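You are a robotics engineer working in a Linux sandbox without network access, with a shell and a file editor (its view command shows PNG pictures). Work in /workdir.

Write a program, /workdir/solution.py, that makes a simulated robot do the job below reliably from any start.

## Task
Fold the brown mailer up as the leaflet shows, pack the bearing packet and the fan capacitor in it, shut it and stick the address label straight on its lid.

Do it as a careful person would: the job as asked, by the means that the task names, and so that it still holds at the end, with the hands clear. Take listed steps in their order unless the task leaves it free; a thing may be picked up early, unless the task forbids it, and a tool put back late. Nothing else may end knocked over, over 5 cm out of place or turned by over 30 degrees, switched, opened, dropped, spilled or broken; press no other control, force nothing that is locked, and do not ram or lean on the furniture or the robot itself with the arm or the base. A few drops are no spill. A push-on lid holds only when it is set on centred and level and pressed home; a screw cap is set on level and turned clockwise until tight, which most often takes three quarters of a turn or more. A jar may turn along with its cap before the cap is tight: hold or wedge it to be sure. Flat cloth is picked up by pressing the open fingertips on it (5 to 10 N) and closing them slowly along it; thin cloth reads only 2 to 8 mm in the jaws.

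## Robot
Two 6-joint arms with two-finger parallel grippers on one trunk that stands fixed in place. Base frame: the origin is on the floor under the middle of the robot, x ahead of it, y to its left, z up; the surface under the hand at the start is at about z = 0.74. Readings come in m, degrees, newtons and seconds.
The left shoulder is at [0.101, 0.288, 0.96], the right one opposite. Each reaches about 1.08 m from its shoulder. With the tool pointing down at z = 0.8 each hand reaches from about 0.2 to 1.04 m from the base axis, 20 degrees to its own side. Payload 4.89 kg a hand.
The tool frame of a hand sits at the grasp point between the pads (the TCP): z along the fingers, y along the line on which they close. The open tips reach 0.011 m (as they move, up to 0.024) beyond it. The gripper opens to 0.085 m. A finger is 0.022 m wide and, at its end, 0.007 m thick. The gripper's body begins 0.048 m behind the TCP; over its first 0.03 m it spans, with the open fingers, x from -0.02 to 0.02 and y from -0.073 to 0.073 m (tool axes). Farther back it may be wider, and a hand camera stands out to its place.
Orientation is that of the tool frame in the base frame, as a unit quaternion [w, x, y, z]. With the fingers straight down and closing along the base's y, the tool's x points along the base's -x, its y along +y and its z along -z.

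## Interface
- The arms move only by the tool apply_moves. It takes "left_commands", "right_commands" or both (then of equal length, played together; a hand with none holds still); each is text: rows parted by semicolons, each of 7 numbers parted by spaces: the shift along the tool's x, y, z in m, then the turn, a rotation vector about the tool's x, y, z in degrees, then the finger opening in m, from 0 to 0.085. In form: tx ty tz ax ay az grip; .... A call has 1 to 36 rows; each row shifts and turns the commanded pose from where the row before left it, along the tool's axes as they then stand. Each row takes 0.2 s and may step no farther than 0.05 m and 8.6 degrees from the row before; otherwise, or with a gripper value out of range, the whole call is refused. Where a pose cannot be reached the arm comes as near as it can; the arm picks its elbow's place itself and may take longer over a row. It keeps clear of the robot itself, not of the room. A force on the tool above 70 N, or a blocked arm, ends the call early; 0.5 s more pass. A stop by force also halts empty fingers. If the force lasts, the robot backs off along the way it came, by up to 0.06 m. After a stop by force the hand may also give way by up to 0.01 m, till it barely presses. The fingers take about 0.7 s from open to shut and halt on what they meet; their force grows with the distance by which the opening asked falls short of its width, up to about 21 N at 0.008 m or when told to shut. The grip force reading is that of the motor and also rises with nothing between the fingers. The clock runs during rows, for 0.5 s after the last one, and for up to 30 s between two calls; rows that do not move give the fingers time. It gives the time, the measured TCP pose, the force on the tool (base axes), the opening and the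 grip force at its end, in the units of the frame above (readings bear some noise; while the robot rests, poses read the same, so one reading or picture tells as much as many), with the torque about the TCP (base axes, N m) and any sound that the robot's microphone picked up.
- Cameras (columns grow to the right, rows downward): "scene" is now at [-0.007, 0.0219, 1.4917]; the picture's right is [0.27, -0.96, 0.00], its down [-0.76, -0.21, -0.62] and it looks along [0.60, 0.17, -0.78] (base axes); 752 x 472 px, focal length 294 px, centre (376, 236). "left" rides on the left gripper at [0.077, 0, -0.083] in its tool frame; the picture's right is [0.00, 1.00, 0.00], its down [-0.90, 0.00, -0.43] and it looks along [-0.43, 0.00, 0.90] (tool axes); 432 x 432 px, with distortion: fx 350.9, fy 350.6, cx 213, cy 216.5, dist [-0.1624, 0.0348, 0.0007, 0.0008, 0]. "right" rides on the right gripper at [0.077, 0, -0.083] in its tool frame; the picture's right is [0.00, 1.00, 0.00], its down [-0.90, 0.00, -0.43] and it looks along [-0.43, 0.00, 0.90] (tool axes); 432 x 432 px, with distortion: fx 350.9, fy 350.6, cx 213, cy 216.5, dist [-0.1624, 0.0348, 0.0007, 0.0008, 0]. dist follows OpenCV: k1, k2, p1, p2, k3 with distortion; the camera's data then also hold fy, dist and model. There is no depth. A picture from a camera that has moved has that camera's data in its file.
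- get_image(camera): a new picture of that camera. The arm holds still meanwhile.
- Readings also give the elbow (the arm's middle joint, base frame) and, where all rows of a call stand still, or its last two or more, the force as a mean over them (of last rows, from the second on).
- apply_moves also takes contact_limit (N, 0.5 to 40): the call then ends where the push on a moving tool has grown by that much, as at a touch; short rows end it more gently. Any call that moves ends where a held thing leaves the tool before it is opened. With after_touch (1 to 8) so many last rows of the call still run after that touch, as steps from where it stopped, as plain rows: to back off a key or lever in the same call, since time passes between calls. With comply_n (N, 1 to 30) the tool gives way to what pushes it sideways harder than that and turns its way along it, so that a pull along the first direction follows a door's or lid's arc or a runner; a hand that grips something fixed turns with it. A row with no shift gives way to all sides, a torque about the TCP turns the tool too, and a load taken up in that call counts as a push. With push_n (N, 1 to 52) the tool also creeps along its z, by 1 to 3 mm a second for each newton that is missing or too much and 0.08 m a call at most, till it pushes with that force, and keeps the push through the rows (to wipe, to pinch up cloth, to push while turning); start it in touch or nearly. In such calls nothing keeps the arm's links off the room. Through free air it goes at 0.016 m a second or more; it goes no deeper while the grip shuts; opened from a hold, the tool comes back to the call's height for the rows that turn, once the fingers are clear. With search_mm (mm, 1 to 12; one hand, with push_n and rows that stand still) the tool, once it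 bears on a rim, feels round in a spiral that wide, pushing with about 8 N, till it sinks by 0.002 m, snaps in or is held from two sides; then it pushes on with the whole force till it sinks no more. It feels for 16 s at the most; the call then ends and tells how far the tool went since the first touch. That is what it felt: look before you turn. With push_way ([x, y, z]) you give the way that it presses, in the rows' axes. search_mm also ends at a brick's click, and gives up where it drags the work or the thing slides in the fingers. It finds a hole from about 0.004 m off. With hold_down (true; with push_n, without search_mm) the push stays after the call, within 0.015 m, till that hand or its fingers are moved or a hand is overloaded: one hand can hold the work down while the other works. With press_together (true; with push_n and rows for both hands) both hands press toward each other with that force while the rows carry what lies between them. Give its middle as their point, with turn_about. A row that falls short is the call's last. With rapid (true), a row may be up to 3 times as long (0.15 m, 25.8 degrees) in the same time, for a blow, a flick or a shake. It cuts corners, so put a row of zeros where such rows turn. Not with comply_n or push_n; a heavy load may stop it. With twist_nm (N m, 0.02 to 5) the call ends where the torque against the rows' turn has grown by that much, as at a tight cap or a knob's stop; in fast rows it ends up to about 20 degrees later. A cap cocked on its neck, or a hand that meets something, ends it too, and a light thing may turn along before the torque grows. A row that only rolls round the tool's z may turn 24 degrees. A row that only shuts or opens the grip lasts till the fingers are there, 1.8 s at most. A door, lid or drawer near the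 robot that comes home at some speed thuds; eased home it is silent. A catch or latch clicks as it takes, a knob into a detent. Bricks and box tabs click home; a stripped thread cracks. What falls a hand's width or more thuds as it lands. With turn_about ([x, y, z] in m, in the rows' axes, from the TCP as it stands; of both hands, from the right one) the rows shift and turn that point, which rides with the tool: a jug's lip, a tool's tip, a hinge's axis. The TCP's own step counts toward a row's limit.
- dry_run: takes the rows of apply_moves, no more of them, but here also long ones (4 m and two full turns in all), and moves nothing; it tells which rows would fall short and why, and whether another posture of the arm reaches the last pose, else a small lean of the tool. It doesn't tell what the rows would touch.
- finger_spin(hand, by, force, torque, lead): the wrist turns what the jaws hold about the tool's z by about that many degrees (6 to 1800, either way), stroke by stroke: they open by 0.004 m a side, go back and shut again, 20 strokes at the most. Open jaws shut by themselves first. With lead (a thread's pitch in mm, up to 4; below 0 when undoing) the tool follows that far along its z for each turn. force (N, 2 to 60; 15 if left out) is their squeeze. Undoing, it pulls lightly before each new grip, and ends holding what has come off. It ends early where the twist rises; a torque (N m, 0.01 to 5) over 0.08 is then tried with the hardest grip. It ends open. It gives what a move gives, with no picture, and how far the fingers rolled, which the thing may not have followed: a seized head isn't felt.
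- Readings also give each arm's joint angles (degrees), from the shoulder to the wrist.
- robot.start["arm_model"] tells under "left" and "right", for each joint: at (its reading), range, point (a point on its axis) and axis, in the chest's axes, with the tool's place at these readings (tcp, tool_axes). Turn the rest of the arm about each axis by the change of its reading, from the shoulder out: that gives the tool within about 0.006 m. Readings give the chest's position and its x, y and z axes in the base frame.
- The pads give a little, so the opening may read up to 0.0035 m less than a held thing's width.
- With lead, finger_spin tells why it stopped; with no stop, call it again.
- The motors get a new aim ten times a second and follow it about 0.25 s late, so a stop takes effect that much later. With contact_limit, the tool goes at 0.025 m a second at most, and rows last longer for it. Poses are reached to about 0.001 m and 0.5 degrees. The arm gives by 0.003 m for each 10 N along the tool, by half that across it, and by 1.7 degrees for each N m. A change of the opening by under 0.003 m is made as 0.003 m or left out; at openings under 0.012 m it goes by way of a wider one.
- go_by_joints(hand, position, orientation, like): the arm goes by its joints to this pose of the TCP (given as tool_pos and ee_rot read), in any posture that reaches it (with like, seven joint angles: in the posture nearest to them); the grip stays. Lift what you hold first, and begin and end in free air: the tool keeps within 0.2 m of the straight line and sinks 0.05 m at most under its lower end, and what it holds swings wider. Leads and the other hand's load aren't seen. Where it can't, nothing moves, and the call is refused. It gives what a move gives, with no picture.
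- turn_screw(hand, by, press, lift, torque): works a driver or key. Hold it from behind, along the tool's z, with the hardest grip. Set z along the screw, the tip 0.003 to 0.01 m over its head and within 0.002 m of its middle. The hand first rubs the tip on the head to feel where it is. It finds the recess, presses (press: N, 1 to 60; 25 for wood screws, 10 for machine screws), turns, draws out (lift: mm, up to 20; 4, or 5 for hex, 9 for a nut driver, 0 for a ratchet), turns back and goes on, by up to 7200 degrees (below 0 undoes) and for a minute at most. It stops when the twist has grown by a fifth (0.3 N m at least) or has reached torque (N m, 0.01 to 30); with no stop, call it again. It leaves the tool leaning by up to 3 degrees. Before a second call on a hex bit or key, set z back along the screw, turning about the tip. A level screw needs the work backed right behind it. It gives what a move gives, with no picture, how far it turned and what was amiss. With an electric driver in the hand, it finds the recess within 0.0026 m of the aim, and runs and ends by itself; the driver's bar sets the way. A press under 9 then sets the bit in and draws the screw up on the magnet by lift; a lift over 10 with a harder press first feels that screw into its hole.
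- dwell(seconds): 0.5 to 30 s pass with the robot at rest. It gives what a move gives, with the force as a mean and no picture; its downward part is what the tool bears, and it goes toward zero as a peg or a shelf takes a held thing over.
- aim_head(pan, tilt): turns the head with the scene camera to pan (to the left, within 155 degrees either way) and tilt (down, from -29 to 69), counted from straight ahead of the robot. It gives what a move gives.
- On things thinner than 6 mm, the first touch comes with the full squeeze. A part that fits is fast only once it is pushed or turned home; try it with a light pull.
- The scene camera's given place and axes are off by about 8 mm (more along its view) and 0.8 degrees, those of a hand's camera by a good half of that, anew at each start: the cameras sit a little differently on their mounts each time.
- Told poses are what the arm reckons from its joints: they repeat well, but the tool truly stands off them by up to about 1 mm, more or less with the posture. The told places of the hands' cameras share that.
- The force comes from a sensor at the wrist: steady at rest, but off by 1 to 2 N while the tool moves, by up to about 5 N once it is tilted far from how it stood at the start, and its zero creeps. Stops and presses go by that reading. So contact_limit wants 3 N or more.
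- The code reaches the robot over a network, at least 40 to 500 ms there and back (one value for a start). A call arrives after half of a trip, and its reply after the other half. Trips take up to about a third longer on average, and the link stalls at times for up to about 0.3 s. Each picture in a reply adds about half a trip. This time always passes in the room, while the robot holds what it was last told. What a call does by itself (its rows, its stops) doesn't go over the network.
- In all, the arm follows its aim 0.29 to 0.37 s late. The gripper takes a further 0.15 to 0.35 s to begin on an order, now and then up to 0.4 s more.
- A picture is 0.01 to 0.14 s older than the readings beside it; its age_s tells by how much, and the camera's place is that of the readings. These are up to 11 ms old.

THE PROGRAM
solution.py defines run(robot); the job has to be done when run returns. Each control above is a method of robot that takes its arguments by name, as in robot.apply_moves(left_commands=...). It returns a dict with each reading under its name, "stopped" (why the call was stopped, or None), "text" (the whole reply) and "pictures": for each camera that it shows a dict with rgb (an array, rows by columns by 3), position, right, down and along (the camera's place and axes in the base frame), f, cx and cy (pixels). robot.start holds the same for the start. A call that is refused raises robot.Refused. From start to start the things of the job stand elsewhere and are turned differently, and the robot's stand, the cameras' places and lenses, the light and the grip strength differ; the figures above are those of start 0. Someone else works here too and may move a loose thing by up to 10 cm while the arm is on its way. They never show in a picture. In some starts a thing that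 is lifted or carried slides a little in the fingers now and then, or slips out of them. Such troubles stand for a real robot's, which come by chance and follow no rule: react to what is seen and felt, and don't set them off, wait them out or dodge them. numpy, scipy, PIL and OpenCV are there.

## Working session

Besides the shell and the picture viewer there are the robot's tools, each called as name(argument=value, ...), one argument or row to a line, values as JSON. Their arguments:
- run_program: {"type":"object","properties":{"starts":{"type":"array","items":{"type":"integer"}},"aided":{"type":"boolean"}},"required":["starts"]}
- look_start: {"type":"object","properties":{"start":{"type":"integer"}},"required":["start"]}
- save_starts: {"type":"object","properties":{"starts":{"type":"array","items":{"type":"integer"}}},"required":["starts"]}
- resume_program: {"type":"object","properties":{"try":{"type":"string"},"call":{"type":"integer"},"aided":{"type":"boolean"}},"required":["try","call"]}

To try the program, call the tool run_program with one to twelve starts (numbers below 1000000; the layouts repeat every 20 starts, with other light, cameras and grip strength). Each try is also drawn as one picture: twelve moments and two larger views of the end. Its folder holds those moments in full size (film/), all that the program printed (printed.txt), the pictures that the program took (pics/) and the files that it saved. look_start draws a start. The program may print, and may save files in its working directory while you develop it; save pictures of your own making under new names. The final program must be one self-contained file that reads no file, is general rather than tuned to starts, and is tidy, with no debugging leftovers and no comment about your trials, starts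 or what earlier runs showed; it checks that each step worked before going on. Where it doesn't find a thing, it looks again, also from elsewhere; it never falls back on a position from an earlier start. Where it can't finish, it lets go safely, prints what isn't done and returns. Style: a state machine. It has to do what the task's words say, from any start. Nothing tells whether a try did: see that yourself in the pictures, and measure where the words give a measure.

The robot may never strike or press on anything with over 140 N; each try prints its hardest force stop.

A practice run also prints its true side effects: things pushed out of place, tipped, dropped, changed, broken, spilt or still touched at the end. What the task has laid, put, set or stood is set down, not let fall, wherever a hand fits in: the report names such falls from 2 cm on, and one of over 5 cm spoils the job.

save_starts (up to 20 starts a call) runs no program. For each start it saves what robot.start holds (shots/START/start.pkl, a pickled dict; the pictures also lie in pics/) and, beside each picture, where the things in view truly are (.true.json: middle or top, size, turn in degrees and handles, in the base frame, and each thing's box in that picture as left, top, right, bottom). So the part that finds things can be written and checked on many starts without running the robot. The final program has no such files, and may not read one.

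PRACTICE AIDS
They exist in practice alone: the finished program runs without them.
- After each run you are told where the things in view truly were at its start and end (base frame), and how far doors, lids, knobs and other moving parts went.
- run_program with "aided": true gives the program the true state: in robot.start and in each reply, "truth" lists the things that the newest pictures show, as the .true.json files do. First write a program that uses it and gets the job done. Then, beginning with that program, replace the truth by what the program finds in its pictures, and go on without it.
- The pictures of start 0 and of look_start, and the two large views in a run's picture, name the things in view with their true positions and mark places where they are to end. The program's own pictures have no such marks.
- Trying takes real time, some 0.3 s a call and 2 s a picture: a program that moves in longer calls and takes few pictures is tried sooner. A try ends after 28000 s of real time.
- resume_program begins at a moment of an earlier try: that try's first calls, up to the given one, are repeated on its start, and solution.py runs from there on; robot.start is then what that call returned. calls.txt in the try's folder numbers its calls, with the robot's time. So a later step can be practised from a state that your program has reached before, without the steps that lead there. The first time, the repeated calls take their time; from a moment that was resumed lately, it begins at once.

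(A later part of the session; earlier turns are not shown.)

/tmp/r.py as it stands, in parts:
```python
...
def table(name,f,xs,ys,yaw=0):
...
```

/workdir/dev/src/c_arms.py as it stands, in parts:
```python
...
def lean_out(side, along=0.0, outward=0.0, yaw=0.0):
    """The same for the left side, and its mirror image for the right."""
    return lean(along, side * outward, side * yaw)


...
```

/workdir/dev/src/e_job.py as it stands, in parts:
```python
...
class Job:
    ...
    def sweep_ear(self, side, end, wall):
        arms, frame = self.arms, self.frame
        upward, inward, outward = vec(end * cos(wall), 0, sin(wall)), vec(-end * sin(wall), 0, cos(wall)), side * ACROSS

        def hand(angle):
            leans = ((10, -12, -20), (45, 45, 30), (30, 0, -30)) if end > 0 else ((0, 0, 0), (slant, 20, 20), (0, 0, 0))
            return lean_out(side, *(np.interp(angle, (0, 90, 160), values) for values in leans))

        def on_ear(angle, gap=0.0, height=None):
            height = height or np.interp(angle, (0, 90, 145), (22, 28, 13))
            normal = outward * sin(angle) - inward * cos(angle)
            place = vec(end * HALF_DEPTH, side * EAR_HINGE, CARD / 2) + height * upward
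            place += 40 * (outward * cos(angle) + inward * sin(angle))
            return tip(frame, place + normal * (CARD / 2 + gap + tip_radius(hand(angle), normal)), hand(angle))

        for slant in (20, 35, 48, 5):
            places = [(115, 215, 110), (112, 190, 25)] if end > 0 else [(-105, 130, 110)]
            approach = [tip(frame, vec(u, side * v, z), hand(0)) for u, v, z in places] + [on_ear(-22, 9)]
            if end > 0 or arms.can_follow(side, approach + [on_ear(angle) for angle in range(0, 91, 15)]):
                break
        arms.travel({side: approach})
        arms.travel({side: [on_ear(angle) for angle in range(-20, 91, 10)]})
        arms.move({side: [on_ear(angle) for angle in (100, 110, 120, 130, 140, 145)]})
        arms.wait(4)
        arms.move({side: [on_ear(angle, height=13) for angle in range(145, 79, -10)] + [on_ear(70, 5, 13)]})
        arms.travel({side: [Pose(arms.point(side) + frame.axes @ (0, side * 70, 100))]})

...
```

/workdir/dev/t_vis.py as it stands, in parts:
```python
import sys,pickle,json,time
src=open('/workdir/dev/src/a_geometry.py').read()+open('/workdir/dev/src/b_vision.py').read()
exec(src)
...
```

resume_program(
  try="081_start46",
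  call=130,
  aided=true,
)

```text
start 46: the program ran to its end; ended at 272 s after 91 calls; force stops 1, the hardest at 70 N; side effects: none; picture: runs/082_start46/film.png
truly, at the start (base frame, m): brown mailer middle [0.563, 0.084, 0.741], turned -29.0 degrees; bearing packet middle [0.451, 0.319, 0.749], turned -131.0 degrees; brown mailer inside top [0.565, 0.088, 0.743], turned -29.0 degrees; fan capacitor middle [0.552, 0.485, 0.749], turned 167.0 degrees; address label middle [0.51, -0.286, 0.81], turned -82.0 degrees; brown mailer right front ear middle [0.626, -0.055, 0.741], turned to -0.0 degrees (shut 90.0, open 0.0); label feeder middle [0.565, -0.278, 0.792], turned -82.0 degrees; brown mailer right wall top middle [0.707, 0.004, 0.741], turned to 0.0 degrees (shut 90.0, open 0.0); brown mailer right inner wall middle [0.737, -0.013, 0.741], turned to 0.0 degrees (shut 90.0, open 0.0); brown mailer right outer wall middle [0.677, 0.021, 0.741], turned to 0.0 degrees (shut 90.0, open 0.0); brown mailer front wall middle [0.518, 0.003, 0.741], turned to 0.0 degrees (shut 90.0, open 0.0); brown mailer tuck flap middle [0.695, 0.322, 0.741], turned to -0.0 degrees (shut 90.0, open 0.0); brown mailer left lid wing middle [0.557, 0.3, 0.741], turned to 0.0 degrees (shut 90.0, open 0.0); brown mailer right back ear middle [0.715, 0.105, 0.741], turned to 0.0 degrees (shut 90.0, open 0.0); brown mailer lid middle [0.653, 0.245, 0.741], turned to -0.0 degrees (shut 90.0, open 0.0); brown mailer back wall middle [0.608, 0.166, 0.741], turned to -0.0 degrees (shut 90.0, open 0.0)
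truly, at the end (base frame, m): brown mailer middle [0.37, 0.129, 0.741], turned -90.0 degrees; bearing packet middle [0.442, 0.549, 0.749], turned -91.0 degrees; brown mailer inside top [0.374, 0.129, 0.743], turned -90.0 degrees; fan capacitor middle [0.552, 0.485, 0.749], turned 167.0 degrees; address label middle [0.51, -0.286, 0.81], turned -82.0 degrees; brown mailer left lid wing middle [0.43, 0.239, 0.865], turned to 7.7 degrees (shut 90.0, open 0.0); brown mailer left front ear middle [0.299, 0.25, 0.771], turned to -19.4 degrees (shut 90.0, open 0.0); brown mailer left inner wall middle [0.371, 0.328, 0.742], turned to 0.0 degrees (shut 90.0, open 0.0); brown mailer left wall top middle [0.371, 0.294, 0.742], turned to 0.0 degrees (shut 90.0, open 0.0); brown mailer tuck flap middle [0.432, 0.129, 0.952], turned to -0.0 degrees (shut 90.0, open 0.0); brown mailer left outer wall middle [0.371, 0.259, 0.742], turned to 0.1 degrees (shut 90.0, open 0.0); brown mailer right lid wing middle [0.432, 0.018, 0.865], turned to 0.1 degrees (shut 90.0, open 0.0); brown mailer left back ear middle [0.441, 0.25, 0.772], turned to -17.1 degrees (shut 90.0, open 0.0); brown mailer lid middle [0.433, 0.129, 0.864], turned to 1.5 degrees (shut 90.0, open 0.0); brown mailer front wall middle [0.308, 0.129, 0.773], turned to 88.6 degrees (shut 90.0, open 0.0); brown mailer back wall middle [0.432, 0.129, 0.773], turned to 88.9 degrees (shut 90.0, open 0.0)
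truly, parts that move: brown mailer right front ear turns from 90 (shut) to 0 (open) degrees: -0 at the start, -39.3 to 0.5 on the way, -19.4 at the end; brown mailer right wall top turns from 90 (shut) to 0 (open) degrees: 0 at the start, 0 to 1.9 on the way, 1.2 at the end; brown mailer right inner wall turns from 90 (shut) to 0 (open) degrees: 0 at the start, 0 to 0 on the way, -0 at the end; brown mailer right outer wall turns from 90 (shut) to 0 (open) degrees: 0 at the start, -0.2 to 0.2 on the way, 0 at the end; brown mailer front wall turns from 90 (shut) to 0 (open) degrees: 0 at the start, -1.1 to 149.6 on the way, 88.6 at the end; brown mailer tuck flap turns from 90 (shut) to 0 (open) degrees: -0 at the start, -0 to -0 on the way, -0 at the end; brown mailer left lid wing turns from 90 (shut) to 0 (open) degrees: 0 at the start, 0 to 18.6 on the way, 7.7 at the end; brown mailer right back ear turns from 90 (shut) to 0 (open) degrees: 0 at the start, -36.9 to 0.1 on the way, -17.1 at the end
y 130 slants [-40, -30, -20, -10, 0, 10, 20, 30, 40, 50, 60, 70]
-22  -8  -8  -8  -8   0   8  16  16  16  16  16  16
0  -8  -8  -8  -8   0   8   8   8   8   8   8   8
15  -8  -8  -8  -8   0   0   8   8   8   8   8   8
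30  -8  -8  -8  -8  -8   0   8   8   8   8   8   8
45  -8  -8  -8  -8  -8   0   0   8   8   8   8   8
60  -8  -8  -8  -8  -8  -8   0   0   0   0   0   0
y 60 slants [-40, -30, -20, -10, 0, 10, 20, 30, 40, 50, 60, 70]
-22  -8  -8  -8  -8  -8   0   8   8  16  16  16  16
0  -8  -8  -8  -8  -8  -8   0   8   8   8   8   8
15  -8  -8  -8  -8  -8  -8   0   8   8   8   8   8
30  -8  -8  -8  -8  -8  -8   0   0   8   8   8   8
45  -8  -8  -8  -8  -8  -8   0   0   8   8   8   8
60  -8  -8  -8  -8  -8  -8  -8   0   0   0   0   0
y 200 slants [-40, -30, -20, -10, 0, 10, 20, 30, 40, 50, 60, 70]
-22  -8  -8   0   8   8  16  16  16  16  16  16  16
0  -8  -8   0   0   8   8   8   8   8   8   8   8
15  -8  -8  -8   0   8   8   8   8   8   8   8   8
30  -8  -8  -8   0   0   8   8   8   8   8   8   8
45  -8  -8  -8   0   0   0   8   8   8   8   8   8
60  -8  -8  -8  -8   0   0   0   0   0   0   0   0
```

```bash
cd /workdir; python3 - <<'EOF'
p='dev/src/e_job.py'; s=open(p).read()
s=s.replace('''            leans = ((10, -12, -20), (45, 45, 30), (30, 0, -30)) if end > 0 else ((0, 0, 0), (slant, 20, 20), (0, 0, 0))
            return lean_out(side, *(np.interp(angle, (0, 90, 160), values) for values in leans))
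''','''            if end > 0:
                return lean_out(side, *blend(angle, {0: (10, 45, 30), 90: (-12, 45, 0), 160: (-20, 30, -30)}))
            return lean_out(side, *blend(angle, {0: (0, slant), 55: ((20 - slant) / 3, 20), 100: (0, 20)}))
''')
s=s.replace("height = height or np.interp(angle, (0, 90, 145), (22, 28, 13))","height = height or np.interp(angle, (0, 90, 145), (27 - slant / 4, 28, 13))")
s=s.replace("for slant in (20, 35, 48, 5):","for slant in (20, 8, -4, -14):")
open(p,'w').write(s)
p='dev/src/a_geometry.py'; s=open(p).read()
print(s[:3200])
EOF
```

```text
"""Folds a flat mailer, packs two goods in it, shuts it and sticks a label on its lid.

Lengths are in mm, angles in degrees and forces in N. A thing's own axes are u, v and z,
with z counted up from the table. On the mailer u runs from the middle of the bottom
toward the lid and v to the left.
"""
import itertools
import re
from collections import Counter, namedtuple
from functools import cached_property

import cv2
import numpy as np
from scipy.sparse import coo_matrix
from scipy.sparse.csgraph import dijkstra
from scipy.spatial.transform import Rotation

LEFT, RIGHT = 1, -1
SIDES = (LEFT, RIGHT)
HAND = {LEFT: "left", RIGHT: "right"}
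TABLE = 740.0
ALONG, ACROSS, UP = np.eye(3)


class Trouble(Exception):
    """A step did not go as it should."""


# ---------------------------------------------------------------- geometry

def vec(*values):
    return np.array(values, float)


def cos(angle):
    return np.cos(np.radians(angle))


def sin(angle):
    return np.sin(np.radians(angle))


def wrap(angle, period=360):
    return (angle + period / 2) % period - period / 2


def rotation(vector):
    """The matrix of a rotation vector."""
    return cv2.Rodrigues(np.radians(np.asarray(vector, float)))[0]


def rotation_vector(matrix):
    return Rotation.from_matrix(matrix).as_rotvec(degrees=True)


class Frame:
    """Upright axes that stand on the table."""

    def __init__(self, x=0.0, y=0.0, yaw=0.0):
        self.origin = vec(x, y, TABLE)
        self.yaw = yaw
        self.axes = rotation(UP * yaw)

    @classmethod
    def of(cls, state):
        return cls(state["x"], state["y"], state["yaw"])

    def point(self, local):
        return self.origin + np.asarray(local, float) @ self.axes.T

    def local(self, point):
        return (point - self.origin) @ self.axes

    def state(self, u=0.0, v=0.0, yaw=0.0):
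        """The place in the base frame of a thing that lies at u, v and is turned by yaw in this frame."""
        x, y, _ = self.point((u, v, 0))
        return {"x": x, "y": y, "yaw": wrap(self.yaw + yaw)}

    def place_of(self, state):
        """The inverse of `state`."""
        return vec(*self.local(Frame.of(state).origin)[:2], wrap(state["yaw"] - self.yaw))


# ---------------------------------------------------------------- the things

Panel = namedtuple("Panel", "outline parent hinge axis", defaults=(None, None, None))


def symmetric(points):
    return points + [(u, -v) for u, v in reversed(points)]


def rectangle(length, width):
    return symmetric([(-length / 2, width / 2), (length / 2, width / 2)])


CARD = 3.0
HALF_DEPTH, HALF_WIDTH = 61.6, 98.2
WALL, LID, TUCK = 63.0, 119.7, 55.7
EAR_HINGE, EAR_END, WING_HINGE = 95.0, 151.0, 87.0
LID_HINGE = vec(63.0, 0, 64.6)
BOX_TOP = 66.0
LABEL_FREE, LABEL_DROOP = 71.0, 37.0


def mailer_panels():
    """The blank's panels as they lie flat; those that come in pairs are named with their side."""
    panels = {
        "bottom": Panel(rectangle(2 * HALF_DEPTH, 2 * HALF_WIDTH)),
        "front": Panel(symmetric([(-122, 96), (-HALF_DEPTH, 96)]), "bottom", -HALF_DEPTH * ALONG, ACROSS),
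        "back": Panel(symmetric([(HALF_DEPTH, 96), (124.6, 96)]), "bottom", HALF_DEPTH * ALONG, -A
```

```bash
cd /workdir; python3 - <<'EOF'
p='dev/src/a_geometry.py'; s=open(p).read()
s=s.replace('''def rotation(vector):''','''def blend(key, table):
    """The values that lie at a key between the rows of a table."""
    return [np.interp(key, list(table), column) for column in zip(*table.values())]


def rotation(vector):''',1)
open(p,'w').write(s)
EOF
dev/mk runs/081_start46/state_0130_fold_ears.pk
```

```text
(no output)
```

resume_program(
  try="081_start46",
  call=130,
  aided=true,
)

```text
start 46: the program ran to its end; ended at 599 s after 156 calls; force stops 5, the hardest at 70 N; side effects: none; picture: runs/083_start46/film.png
truly, at the start (base frame, m): brown mailer middle [0.563, 0.084, 0.741], turned -29.0 degrees; bearing packet middle [0.451, 0.319, 0.749], turned -131.0 degrees; brown mailer inside top [0.565, 0.088, 0.743], turned -29.0 degrees; fan capacitor middle [0.552, 0.485, 0.749], turned 167.0 degrees; address label middle [0.51, -0.286, 0.81], turned -82.0 degrees; brown mailer right front ear middle [0.626, -0.055, 0.741], turned to -0.0 degrees (shut 90.0, open 0.0); label feeder middle [0.565, -0.278, 0.792], turned -82.0 degrees; brown mailer right wall top middle [0.707, 0.004, 0.741], turned to 0.0 degrees (shut 90.0, open 0.0); brown mailer right inner wall middle [0.737, -0.013, 0.741], turned to 0.0 degrees (shut 90.0, open 0.0); brown mailer right outer wall middle [0.677, 0.021, 0.741], turned to 0.0 degrees (shut 90.0, open 0.0); brown mailer front wall middle [0.518, 0.003, 0.741], turned to 0.0 degrees (shut 90.0, open 0.0); brown mailer tuck flap middle [0.695, 0.322, 0.741], turned to -0.0 degrees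 (shut 90.0, open 0.0); brown mailer left lid wing middle [0.557, 0.3, 0.741], turned to 0.0 degrees (shut 90.0, open 0.0); brown mailer right back ear middle [0.715, 0.105, 0.741], turned to 0.0 degrees (shut 90.0, open 0.0); brown mailer lid middle [0.653, 0.245, 0.741], turned to -0.0 degrees (shut 90.0, open 0.0); brown mailer back wall middle [0.608, 0.166, 0.741], turned to -0.0 degrees (shut 90.0, open 0.0)
truly, at the end (base frame, m): brown mailer middle [0.377, 0.116, 0.741], turned -93.0 degrees; bearing packet middle [0.442, 0.549, 0.749], turned -91.0 degrees; brown mailer inside top [0.381, 0.116, 0.743], turned -93.0 degrees; fan capacitor middle [0.552, 0.485, 0.749], turned 167.0 degrees; address label middle [0.51, -0.286, 0.81], turned -82.0 degrees; brown mailer left lid wing middle [0.459, 0.222, 0.865], turned to 7.5 degrees (shut 90.0, open 0.0); label feeder middle [0.565, -0.278, 0.792], turned -82.0 degrees; brown mailer left inner wall middle [0.388, 0.315, 0.742], turned to -0.0 degrees (shut 90.0, open 0.0); brown mailer left wall top middle [0.386, 0.28, 0.742], turned to 0.4 degrees (shut 90.0, open 0.0); brown mailer left back ear middle [0.421, 0.211, 0.775], turned to 84.7 degrees (shut 90.0, open 0.0); brown mailer left outer wall middle [0.384, 0.246, 0.742], turned to 0.0 degrees (shut 90.0, open 0.0); brown mailer tuck flap middle [0.468, 0.111, 0.95], turned to -0.0 degrees (shut 90.0, open 0.0); brown mailer left front ear middle [0.345, 0.215, 0.774], turned to 84.5 degrees (shut 90.0, open 0.0); brown mailer lid middle [0.456, 0.112, 0.863], turned to 0.7 degrees (shut 90.0, open 0.0)
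truly, parts that move: brown mailer right front ear turns from 90 (shut) to 0 (open) degrees: -0 at the start, -19.4 to 144.9 on the way, 83.9 at the end; brown mailer right wall top turns from 90 (shut) to 0 (open) degrees: 0 at the start, 0 to 1.2 on the way, 0.9 at the end; brown mailer right inner wall turns from 90 (shut) to 0 (open) degrees: 0 at the start, 0 to 0 on the way, -0 at the end; brown mailer right outer wall turns from 90 (shut) to 0 (open) degrees: 0 at the start, 0 to 0.1 on the way, 0.1 at the end; brown mailer front wall turns from 90 (shut) to 0 (open) degrees: 0 at the start, 0 to 91.8 on the way, 84.5 at the end; brown mailer tuck flap turns from 90 (shut) to 0 (open) degrees: -0 at the start, -0 to -0 on the way, -0 at the end; brown mailer left lid wing turns from 90 (shut) to 0 (open) degrees: 0 at the start, 0 to 7.7 on the way, 7.5 at the end; brown mailer right back ear turns from 90 (shut) to 0 (open) degrees: 0 at the start, -17.1 to 144.4 on the way, 83.4 at the end
fold_ears: the left hand did not reach its place
fold_ears: the left hand did not reach its place
fold_side_wall: stopped in row 10 (left hand): the force on the tool passed its limit at 70 N (the readings are from after the stop); the commanded pose is now the measured one
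fold_side_wall: stopped in row 11 (left hand): the force on the tool passed its limit at 70 N (the readings are from after the stop); the commanded pose is now the measured one
fold_side_wall: stopped in row 10 (left hand): the force on the tool passed its limit at 70 N (the readings are from after the stop); the commanded pose is now the measured one
fold_side_wall: stopped in row 11 (left hand): the force on the tool passed its limit at 70 N (the readings are from after the stop); the commanded pose is now the measured one
fold_side_wall: stopped in row 11 (left hand): the force on the tool passed its limit at 70 N (the readings are from after the stop); the commanded pose is now the measured one
Gave up at 'fold_side_wall'. Not done: folding, packing the bearing packet, packing the fan capacitor, shutting, labelling.
```

```bash
cd /workdir; grep -v "pic \|view_mailer\|stand_aside" runs/083_start46/log.txt | head -78 | cut -c1-270
```

```text
STATE fold_ears call 130
#131 [261] fold_ears:1225 l:-39.8,210.5,170.3 F=-1,0,1 r:-15.3,-41.0,169.3 F=-0,-0,1 | eRF=-19 F=89 wL=8 eRB=-17 B=89 eLB=-17 eLF=-19 mailer@370,129,1,-90,0 packet@442,549,9,-91,0 capacitor@552,485,9,167,0 feeder@565,-278,52,-82,0 label@510,-286,70,-82,0
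#132 [262] hold:1145 r:8.3,-14.5,18.3 F=1,-1,1
#133 [264] hold:1146 r:8.4,-15.5,5.6 F=1,-1,2
#134 [266] hold:1147 r:8.4,-15.2,4.5 F=-3,-7,30
#135 [266] can_follow:595 dry left hand would fall short: row 1, 2, 3, 4, 5 (row 1: the arm would meet the rob
#136 [266] can_follow:595 dry left hand would fall short: row 2, 3, 4, 5 (row 2: the arm would meet the robot'
#137 [266] can_follow:595 dry every row is in reach
#138 [268] sweep_ear:1254 l:-99.0,122.9,26.8 F=-0,0,0 r:8.4,-15.1,4.5 F=-2,-7,30
#139 [271] sweep_ear:1255 l:-23.3,102.8,32.0 F=-1,2,1 r:9.3,-14.9,4.5 F=-1,-6,30 | F=92 eLF=95
#140 [273] sweep_ear:1256 l:-27.9,70.6,16.7 F=0,1,1 r:9.3,-14.9,4.5 F=-2,-6,30 | F=88 eLF=146
#141 [278] sweep_ear:1257 r:9.4,-14.7,4.5 F=-1,-6,29
#142 [280] sweep_ear:1258 l:-30.2,123.9,16.3 F=-0,-0,0 r:9.4,-14.6,4.5 F=-1,-6,29 | F=85 eLF=85
#143 [282] sweep_ear:1259 l:-30.0,193.9,116.3 F=-0,0,0 r:9.4,-14.7,4.5 F=-0,-6,29
#144 [284] sweep_ear:1254 l:98.3,123.8,23.6 F=-0,1,1 r:9.5,-14.5,4.5 F=-1,-6,29
#145 [288] sweep_ear:1255 l:21.2,102.4,30.0 F=0,1,1 r:9.4,-14.5,4.5 F=-0,-5,28 | B=92 eLB=89
#146 [289] sweep_ear:1256 l:20.9,96.8,27.2 F=-0,2,1 r:9.4,-14.5,4.5 F=-1,-6,29 SHORT left hand out of reach, approached as far as the arm can: row 2 (row 2: the arm would meet the robot's body; short by 0.006 m and 5.0 degrees) | eLB=96
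TROUBLE fold_ears the left hand did not reach its place
#147 [295] loosen:864 l:20.8,96.7,27.2 F=-1,2,1 w=13.6 r:9.7,-14.1,2.7 F=1,-4,25 w=16.4 | B=89 eLB=105
#148 [296] loosen:865 l:20.7,96.1,56.6 F=-0,1,0 w=14.0 r:8.2,-14.6,20.8 F=1,-1,-0 w=14.0 STOP stopped in row 3 (right hand): the held thing left the tool; the comma | B=81 eLB=76 mailer@372,120,2,-91,0
#149 [298] loosen:865 l:20.8,96.2,56.7 F=-0,1,0 w=14.0 r:9.4,-14.2,32.6 F=0,-1,0 w=14.0
STATE inspect call 150
   SEEN agree=0.58 depth=20.3 y=119 yaw=-1.7 err 1.3,-1.1,-0.7 eLF=-16/84 eLB=-15/60 eRF=-17/-19
STATE fold_ears call 154
#155 [311] fold_ears:1225 l:-40.2,210.3,170.3 F=-0,0,1 r:-14.6,-40.7,170.5 F=1,-0,-0
#156 [313] hold:1145 r:9.2,-15.3,17.5 F=-0,0,1
#157 [315] hold:1146 r:7.9,-14.8,5.6 F=0,-1,1
#158 [316] hold:1147 r:7.8,-14.7,4.5 F=-3,-8,30
#159 [316] can_follow:595 dry left hand would fall short: row 1, 2, 3, 4, 5 (row 1: the arm would meet the rob
#160 [316] can_follow:595 dry left hand would fall short: row 2, 3 (row 2: the arm would meet the robot's body
#161 [316] can_follow:595 dry every row is in reach
#162 [319] sweep_ear:1254 l:-100.9,122.9,24.4 F=0,-1,0 r:7.8,-14.6,4.5 F=-3,-7,29
#163 [323] sweep_ear:1255 l:-23.9,103.0,34.2 F=-1,1,0 r:8.0,-14.5,4.5 F=-3,-7,30 | eLF=93
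#164 [325] sweep_ear:1256 l:-28.2,71.1,19.0 F=-0,1,1 r:8.0,-14.5,4.5 F=-3,-7,30 | eLF=142
#165 [329] sweep_ear:1257 r:8.1,-14.3,4.6 F=-3,-7,30
#166 [332] sweep_ear:1258 l:-30.1,124.4,18.0 F=-0,-0,1 r:8.1,-14.2,4.6 F=-3,-7,30 | eLF=85
#167 [333] sweep_ear:1259 l:-29.9,194.4,118.1 F=-1,0,0 r:8.1,-14.3,4.5 F=-1,-8,30
#168 [336] sweep_ear:1254 l:100.6,123.6,16.9 F=-1,1,1 r:8.1,-14.1,4.6 F=-1,-7,30
#169 [339] sweep_ear:1255 l:25.4,102.2,35.1 F=-0,1,1 r:8.1,-14.0,4.7 F=-1,-7,30 | eLB=89
#170 [341] sweep_ear:1256 l:24.6,84.1,27.4 F=-1,1,2 r:8.2,-14.0,4.7 F=-1,-7,30 SHORT left hand out of reach, approached as far as the arm can: row 4 (row 4: the arm would meet the robot's body; short by 0.007 m and 5.0 degrees) | eLB=120
TROUBLE fold_ears the left hand did not reach its place
#171 [347] loosen:864 l:24.5,84.1,27.4 F=-1,2,1 w=14.0 r:8.5,-13.6,2.7 F=-0,-6,26 w=16.4 | eLB=125
#172 [348] loosen:865 l:25.3,84.3,57.2 F=-0,1,1 w=14.0 r:7.5,-14.4,21.3 F=1,-0,0 w=14.0 | B=75 eLB=94 mailer@376,116,1,-93,0
STATE inspect call 173
   SEEN agree=0.57 depth=23.5 y=114 yaw=-3.4 err 0.5,-0.9,-0.4 eLF=-16/84 eLB=-15/73 eRF=-17/-19
STATE fold_ears call 177
#178 [363] fold_ears:1225 l:-39.9,210.1,169.9 F=-0,1,1 r:-15.0,-41.2,169.9 F=-0,-2,0
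#179 [365] hold:1145 r:8.1,-14.1,18.0 F=0,-1,1
#180 [366] hold:1146 r:7.2,-14.3,5.7 F=1,-1,0
#181 [368] hold:1147 r:7.1,-14.3,4.5 F=-3,-7,30
#182 [368] can_follow:595 dry left hand would fall short: row 2, 3, 4, 5 (row 2: the arm would meet the robot'
#183 [368] can_follow:595 dry left hand would fall short: row 2 (row 2: the arm would meet the robot's body; s
#184 [368] can_follow:595 dry every row is in reach
#185 [371] sweep_ear:1254 l:-101.8,122.6,24.9 F=-0,-0,1 r:7.1,-14.3,4.5 F=-3,-6,30
#186 [374] sweep_ear:1255 l:-25.0,102.9,33.9 F=-0,1,1 r:7.2,-14.2,4.5 F=-3,-6,30 | eLF=93
#187 [376] sweep_ear:1256 l:-28.7,70.7,18.3 F=-0,1,1 r:7.2,-14.2,4.5 F=-3,-6,30 | eLF=143
#188 [380] sweep_ear:1257 r:7.2,-14.1,4.5 F=-3,-6,30
#189 [383] sweep_ear:1258 l:-31.1,123.4,18.2 F=-1,0,0 r:7.3,-14.0,4.5 F=-2,-6,30 | eLF=85
#190 [385] sweep_ear:1259 l:-30.0,194.0,117.5 F=-0,0,0 r:7.3,-13.9,4.5 F=-3,-5,30
#191 [388] sweep_ear:1254 l:101.8,123.7,15.2 F=-0,2,1 r:7.3,-13.9,4.5 F=-3,-5,30
#192 [391] sweep_ear:1255 l:28.2,102.2,37.9 F=-0,1,1 r:7.3,-13.8,4.5 F=-3,-6,31 | eLB=89
#193 [393] sweep_ear:1256 l:34.3,67.7,21.0 F=-1,1,1 r:7.4,-13.8,4.5 F=-2,-5,30 | eLB=145
#194 [398] sweep_ear:1257 r:7.4,-13.7,4.5 F=-2,-5,30
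#195 [400] sweep_ear:1258 l:33.0,124.0,21.6 F=-1,1,1 r:7.4,-13.7,4.5 F=-2,-5,31 | eLB=85
#196 [402] sweep_ear:1259 l:32.9,193.2,121.5 F=0,0,1 r:7.6,-13.7,4.5 F=-2,-5,31
#197 [403] fold_ears:1230 r:7.6,-14.4,121.4 F=1,-0,-0
   SEEN agree=0.66 depth=23.9 y=115 yaw=-3.4 err 1.0,-1.3,-0.4 B=78/75 lid=-4/1
STATE fold_ears call 201
#202 [413] fold_ears:1225 l:-15.4,41.1,169.7 F=-0,0,1 r:-40.9,-210.4,170.0 F=0,-0,-1
#203 [415] hold:1145 l:8.7,14.9,18.2 F=-1,-0,1
#204 [417] hold:1146 l:8.8,15.0,5.7 F=-0,0,3
#205 [418] hold:1147 l:8.9,14.7,5.0 F=-4,2,30
#206 [418] can_follow:595 dry every row is in reach
#207 [420] sweep_ear:1254 l:8.9,14.7,5.0 F=-4,2,30 r:-99.9,-122.8,18.8 F=1,-0,-0
#208 [424] sweep_ear:1255 l:8.9,14.7,5.0 F=-3,2,30 r:-25.0,-103.1,33.7 F=-0,-3,-0 | eRF=91 F=90
#209 [426] sweep_ear:1256 l:8.9,14.7,5.0 F=-4,1,30 r:-29.1,-70.3,18.7 F=1,-2,0 | eRF=145 F=88
#210 [430] sweep_ear:1257 l:9.0,14.7,5.0 F=-4,2,30
#211 [432] sweep_ear:1258 l:9.0,14.7,5.0 F=-3,2,29 r:-31.2,-123.8,19.0 F=0,-0,-0 | eRF=84 F=85
```

```bash
cd /workdir; grep -A9 "STATE fold_side_wall" runs/083_start46/log.txt | head -12 | cut -c1-250; cat dev/geo.py | head -70
```

```text
STATE fold_side_wall call 223
#224 [466] fold_side_wall:1292 l:-58.1,250.1,139.5 F=-1,1,1 r:-15.8,-69.6,169.6 F=0,-1,1
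#225 [468] hold:1145 r:1.2,-29.9,17.2 F=0,-0,0
#226 [469] hold:1146 r:2.6,-30.7,5.5 F=1,-1,2
#227 [471] hold:1147 r:2.5,-30.7,5.2 F=-3,-6,31
#228 [474] fold_side_wall:1295 l:-62.8,247.7,-16.5 F=-3,-13,19 w=3.6 STOP stopped in row 10 (left hand): the force on the tool passed its limit 
TROUBLE fold_side_wall stopped in row 10 (left hand): the force on the tool passed its limit at 70 N (the readings are from after the stop); the commanded pose is now the measured one
#229 [480] loosen:864 l:-63.1,245.7,-14.8 F=-2,-15,20 w=12.4 r:2.8,-30.7,5.5 F=0,0,3 w=14.0
#230 [481] loosen:865 l:-61.4,249.9,11.3 F=-1,1,0 w=17.6 r:3.1,-30.4,35.2 F=0,-1,0 w=14.0
#231 [487] stand_aside:906 l:77.5,411.2,290.5 F=-0,0,1 w=85.0 r:139.2,-627.3,289.2 F=0,-0,0 w=84.8
--
STATE fold_side_wall call 235
"""offline geometry: blank model, gripper point cloud, clearance, arm IK"""
from lib2 import *
import pickle
def mirror(P): return [(u,-v) for u,v in P]
def sym(P): return list(P)+mirror(P)[::-1]
def panels():
    D={'base':(None,None,None,sym([(-61.6,98.2),(61.6,98.2)]))}
    D['F']=('base',(-61.6,0),(0,1),sym([(-122,96),(-61.6,96)]))
    D['B']=('base',(61.6,0),(0,-1),sym([(61.6,96),(124.6,96)]))
    D['lid']=('B',(124.6,0),(0,-1),sym([(124.6,87),(244.3,87)]))
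    D['tuck']=('lid',(244.3,0),(0,-1),sym([(244.3,81),(282,81),(295,76),(300,63)]))
    for s,n in((1,'L'),(-1,'R')):
        m=lambda P:[(u,s*v) for u,v in P]
        D['e'+n+'F']=('F',(0,s*95),(s,0),m([(-63,95),(-63,151),(-105,151),(-118,127),(-120,95)]))
        D['e'+n+'B']=('B',(0,s*95),(s,0),m([(63,95),(63,151),(105,151),(118,127),(120,95)]))
        D['w'+n]=('lid',(0,s*87),(s,0),m([(128,87),(131,97),(140,110),(179,138),(219,138),(237,100),(237,87)]))
        D[n+'o']=('base',(0,s*98.2),(s,0),m([(-61.6,98.2),(-61.6,161.3),(61.6,161.3),(61.6,98.2)]))
        D[n+'t']=(n+'o',(0,s*161.3),(s,0),m([(-58,161.3),(-58,168),(58,168),(58,161.3)]))
        D[n+'i']=(n+'t',(0,s*168),(s,0),m([(-57.5,168),(-54,227.5),(54,227.5),(57.5,168)]))
    return D
PAN=panels()
def poses(A,base=None):
    T={'base':base if base is not None else (np.eye(3),np.array([0,0,1.5]))}
    for n,(p,pt,ax,_) in PAN.items():
        if p is None: continue
        R,t=T[p]; r=rot([*ax,0],A.get(n,0)); o=np.array([*pt,0.])
        T[n]=(R@r,t+R@(o-r@o))
    return T
def gripper(g=0):
    """points in tool axes (mm, from the TCP)"""
    P=[];tip=reach(g);w=g*500
    def box(x,y0,y1,h0,h1,st=3.):
        X,Y,H=np.meshgrid(np.linspace(-x,x,int(2*x/st)+2),np.linspace(y0,y1,int(abs(y1-y0)/st)+2),np.linspace(h0,h1,int(abs(h1-h0)/st)+2))
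        P.append(np.stack([X.ravel(),Y.ravel(),-H.ravel()],1))
    for s in(1,-1):
        box(11,s*w,s*(w+6.5),-tip,-tip+37)
        box(11,s*(w+6.5),s*(w+13),-tip+7,-tip+40)
        f=g/0.085
        a=np.array([30+44*f,20+15*f]);b=np.array([62+12*f,64+20*f]);c=np.array([w+13,-tip+37])
        for p,q,x in((c,a,11),(a,b,14),(b,np.array([40,100]),19)):
            for t in np.linspace(0,1,14):
                y,h=p+(q-p)*t; P.append(np.array([[xx,s*y,-h] for xx in(-x,0,x)]))
    box(19,-20,20,48,100,6)
    for h in np.arange(100,245,8):
        a=np.linspace(0,2*np.pi,24,endpoint=False);r=37.5 if h<150 else 45
        P.append(np.stack([r*np.cos(a),r*np.sin(a),-h+0*a],1))
    X,Y,H=np.meshgrid(np.linspace(38,97,10),np.linspace(-21,21,6),np.linspace(81,115,6));P.append(np.stack([X.ravel(),Y.ravel(),-H.ravel()],1))
    X,Y,H=np.meshgrid(np.linspace(-54,-30,5),np.linspace(-12,12,4),np.linspace(82,122,6));P.append(np.stack([X.ravel(),Y.ravel(),-H.ravel()],1))
    return np.vstack(P)
_G={}
def pdist(Q,poly):
    poly=np.array(poly,float);a=poly;b=np.roll(poly,-1,0);d=b-a
    r=Q[:,None,:2]-a;t=np.clip((r*d).sum(-1)/(d*d).sum(-1),0,1)
    e=np.linalg.norm(r-t[...,None]*d,axis=-1).min(1)
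    cr=((a[:,1]>Q[:,None,1])!=(b[:,1]>Q[:,None,1]))&(Q[:,None,0]<a[:,0]+(Q[:,None,1]-a[:,1])*d[:,0]/np.where(d[:,1]==0,1e-9,d[:,1]))
    e=np.where(cr.sum(1)%2==1,0,e)
    return np.hypot(e,Q[:,2])-1.5
def cloud(tip,R,g=0,off=(0,0,0)):
    if g not in _G:_G[g]=gripper(g)
    p=np.array(tip,float)-R@(np.array([0,0,reach(g)])+off)
    return _G[g]@R.T+p,_G[g]
def clear(tip,R,A,g=0,off=(0,0,0),base=None,edge=-25,show=12):
    W,G=cloud(tip,R,g,off);out=[]
    for n,(Rp,t) in poses(A,base).items():
        d=pdist((W-t)@Rp,PAN[n][3]);i=d.argmin()
        if d[i]<show: out.append(f'{n}:{d[i]:.0f}(h{-G[i,2]:.0f})')
    d=np.hypot(np.maximum(W[:,2],0),np.maximum(edge-W[:,0],0));i=d.argmin()
    if d[i]<show: out.append(f'table:{d[i]:.0f}(h{-G[i,2]:.0f})')
    return ' '.join(out)
class Arm:
```

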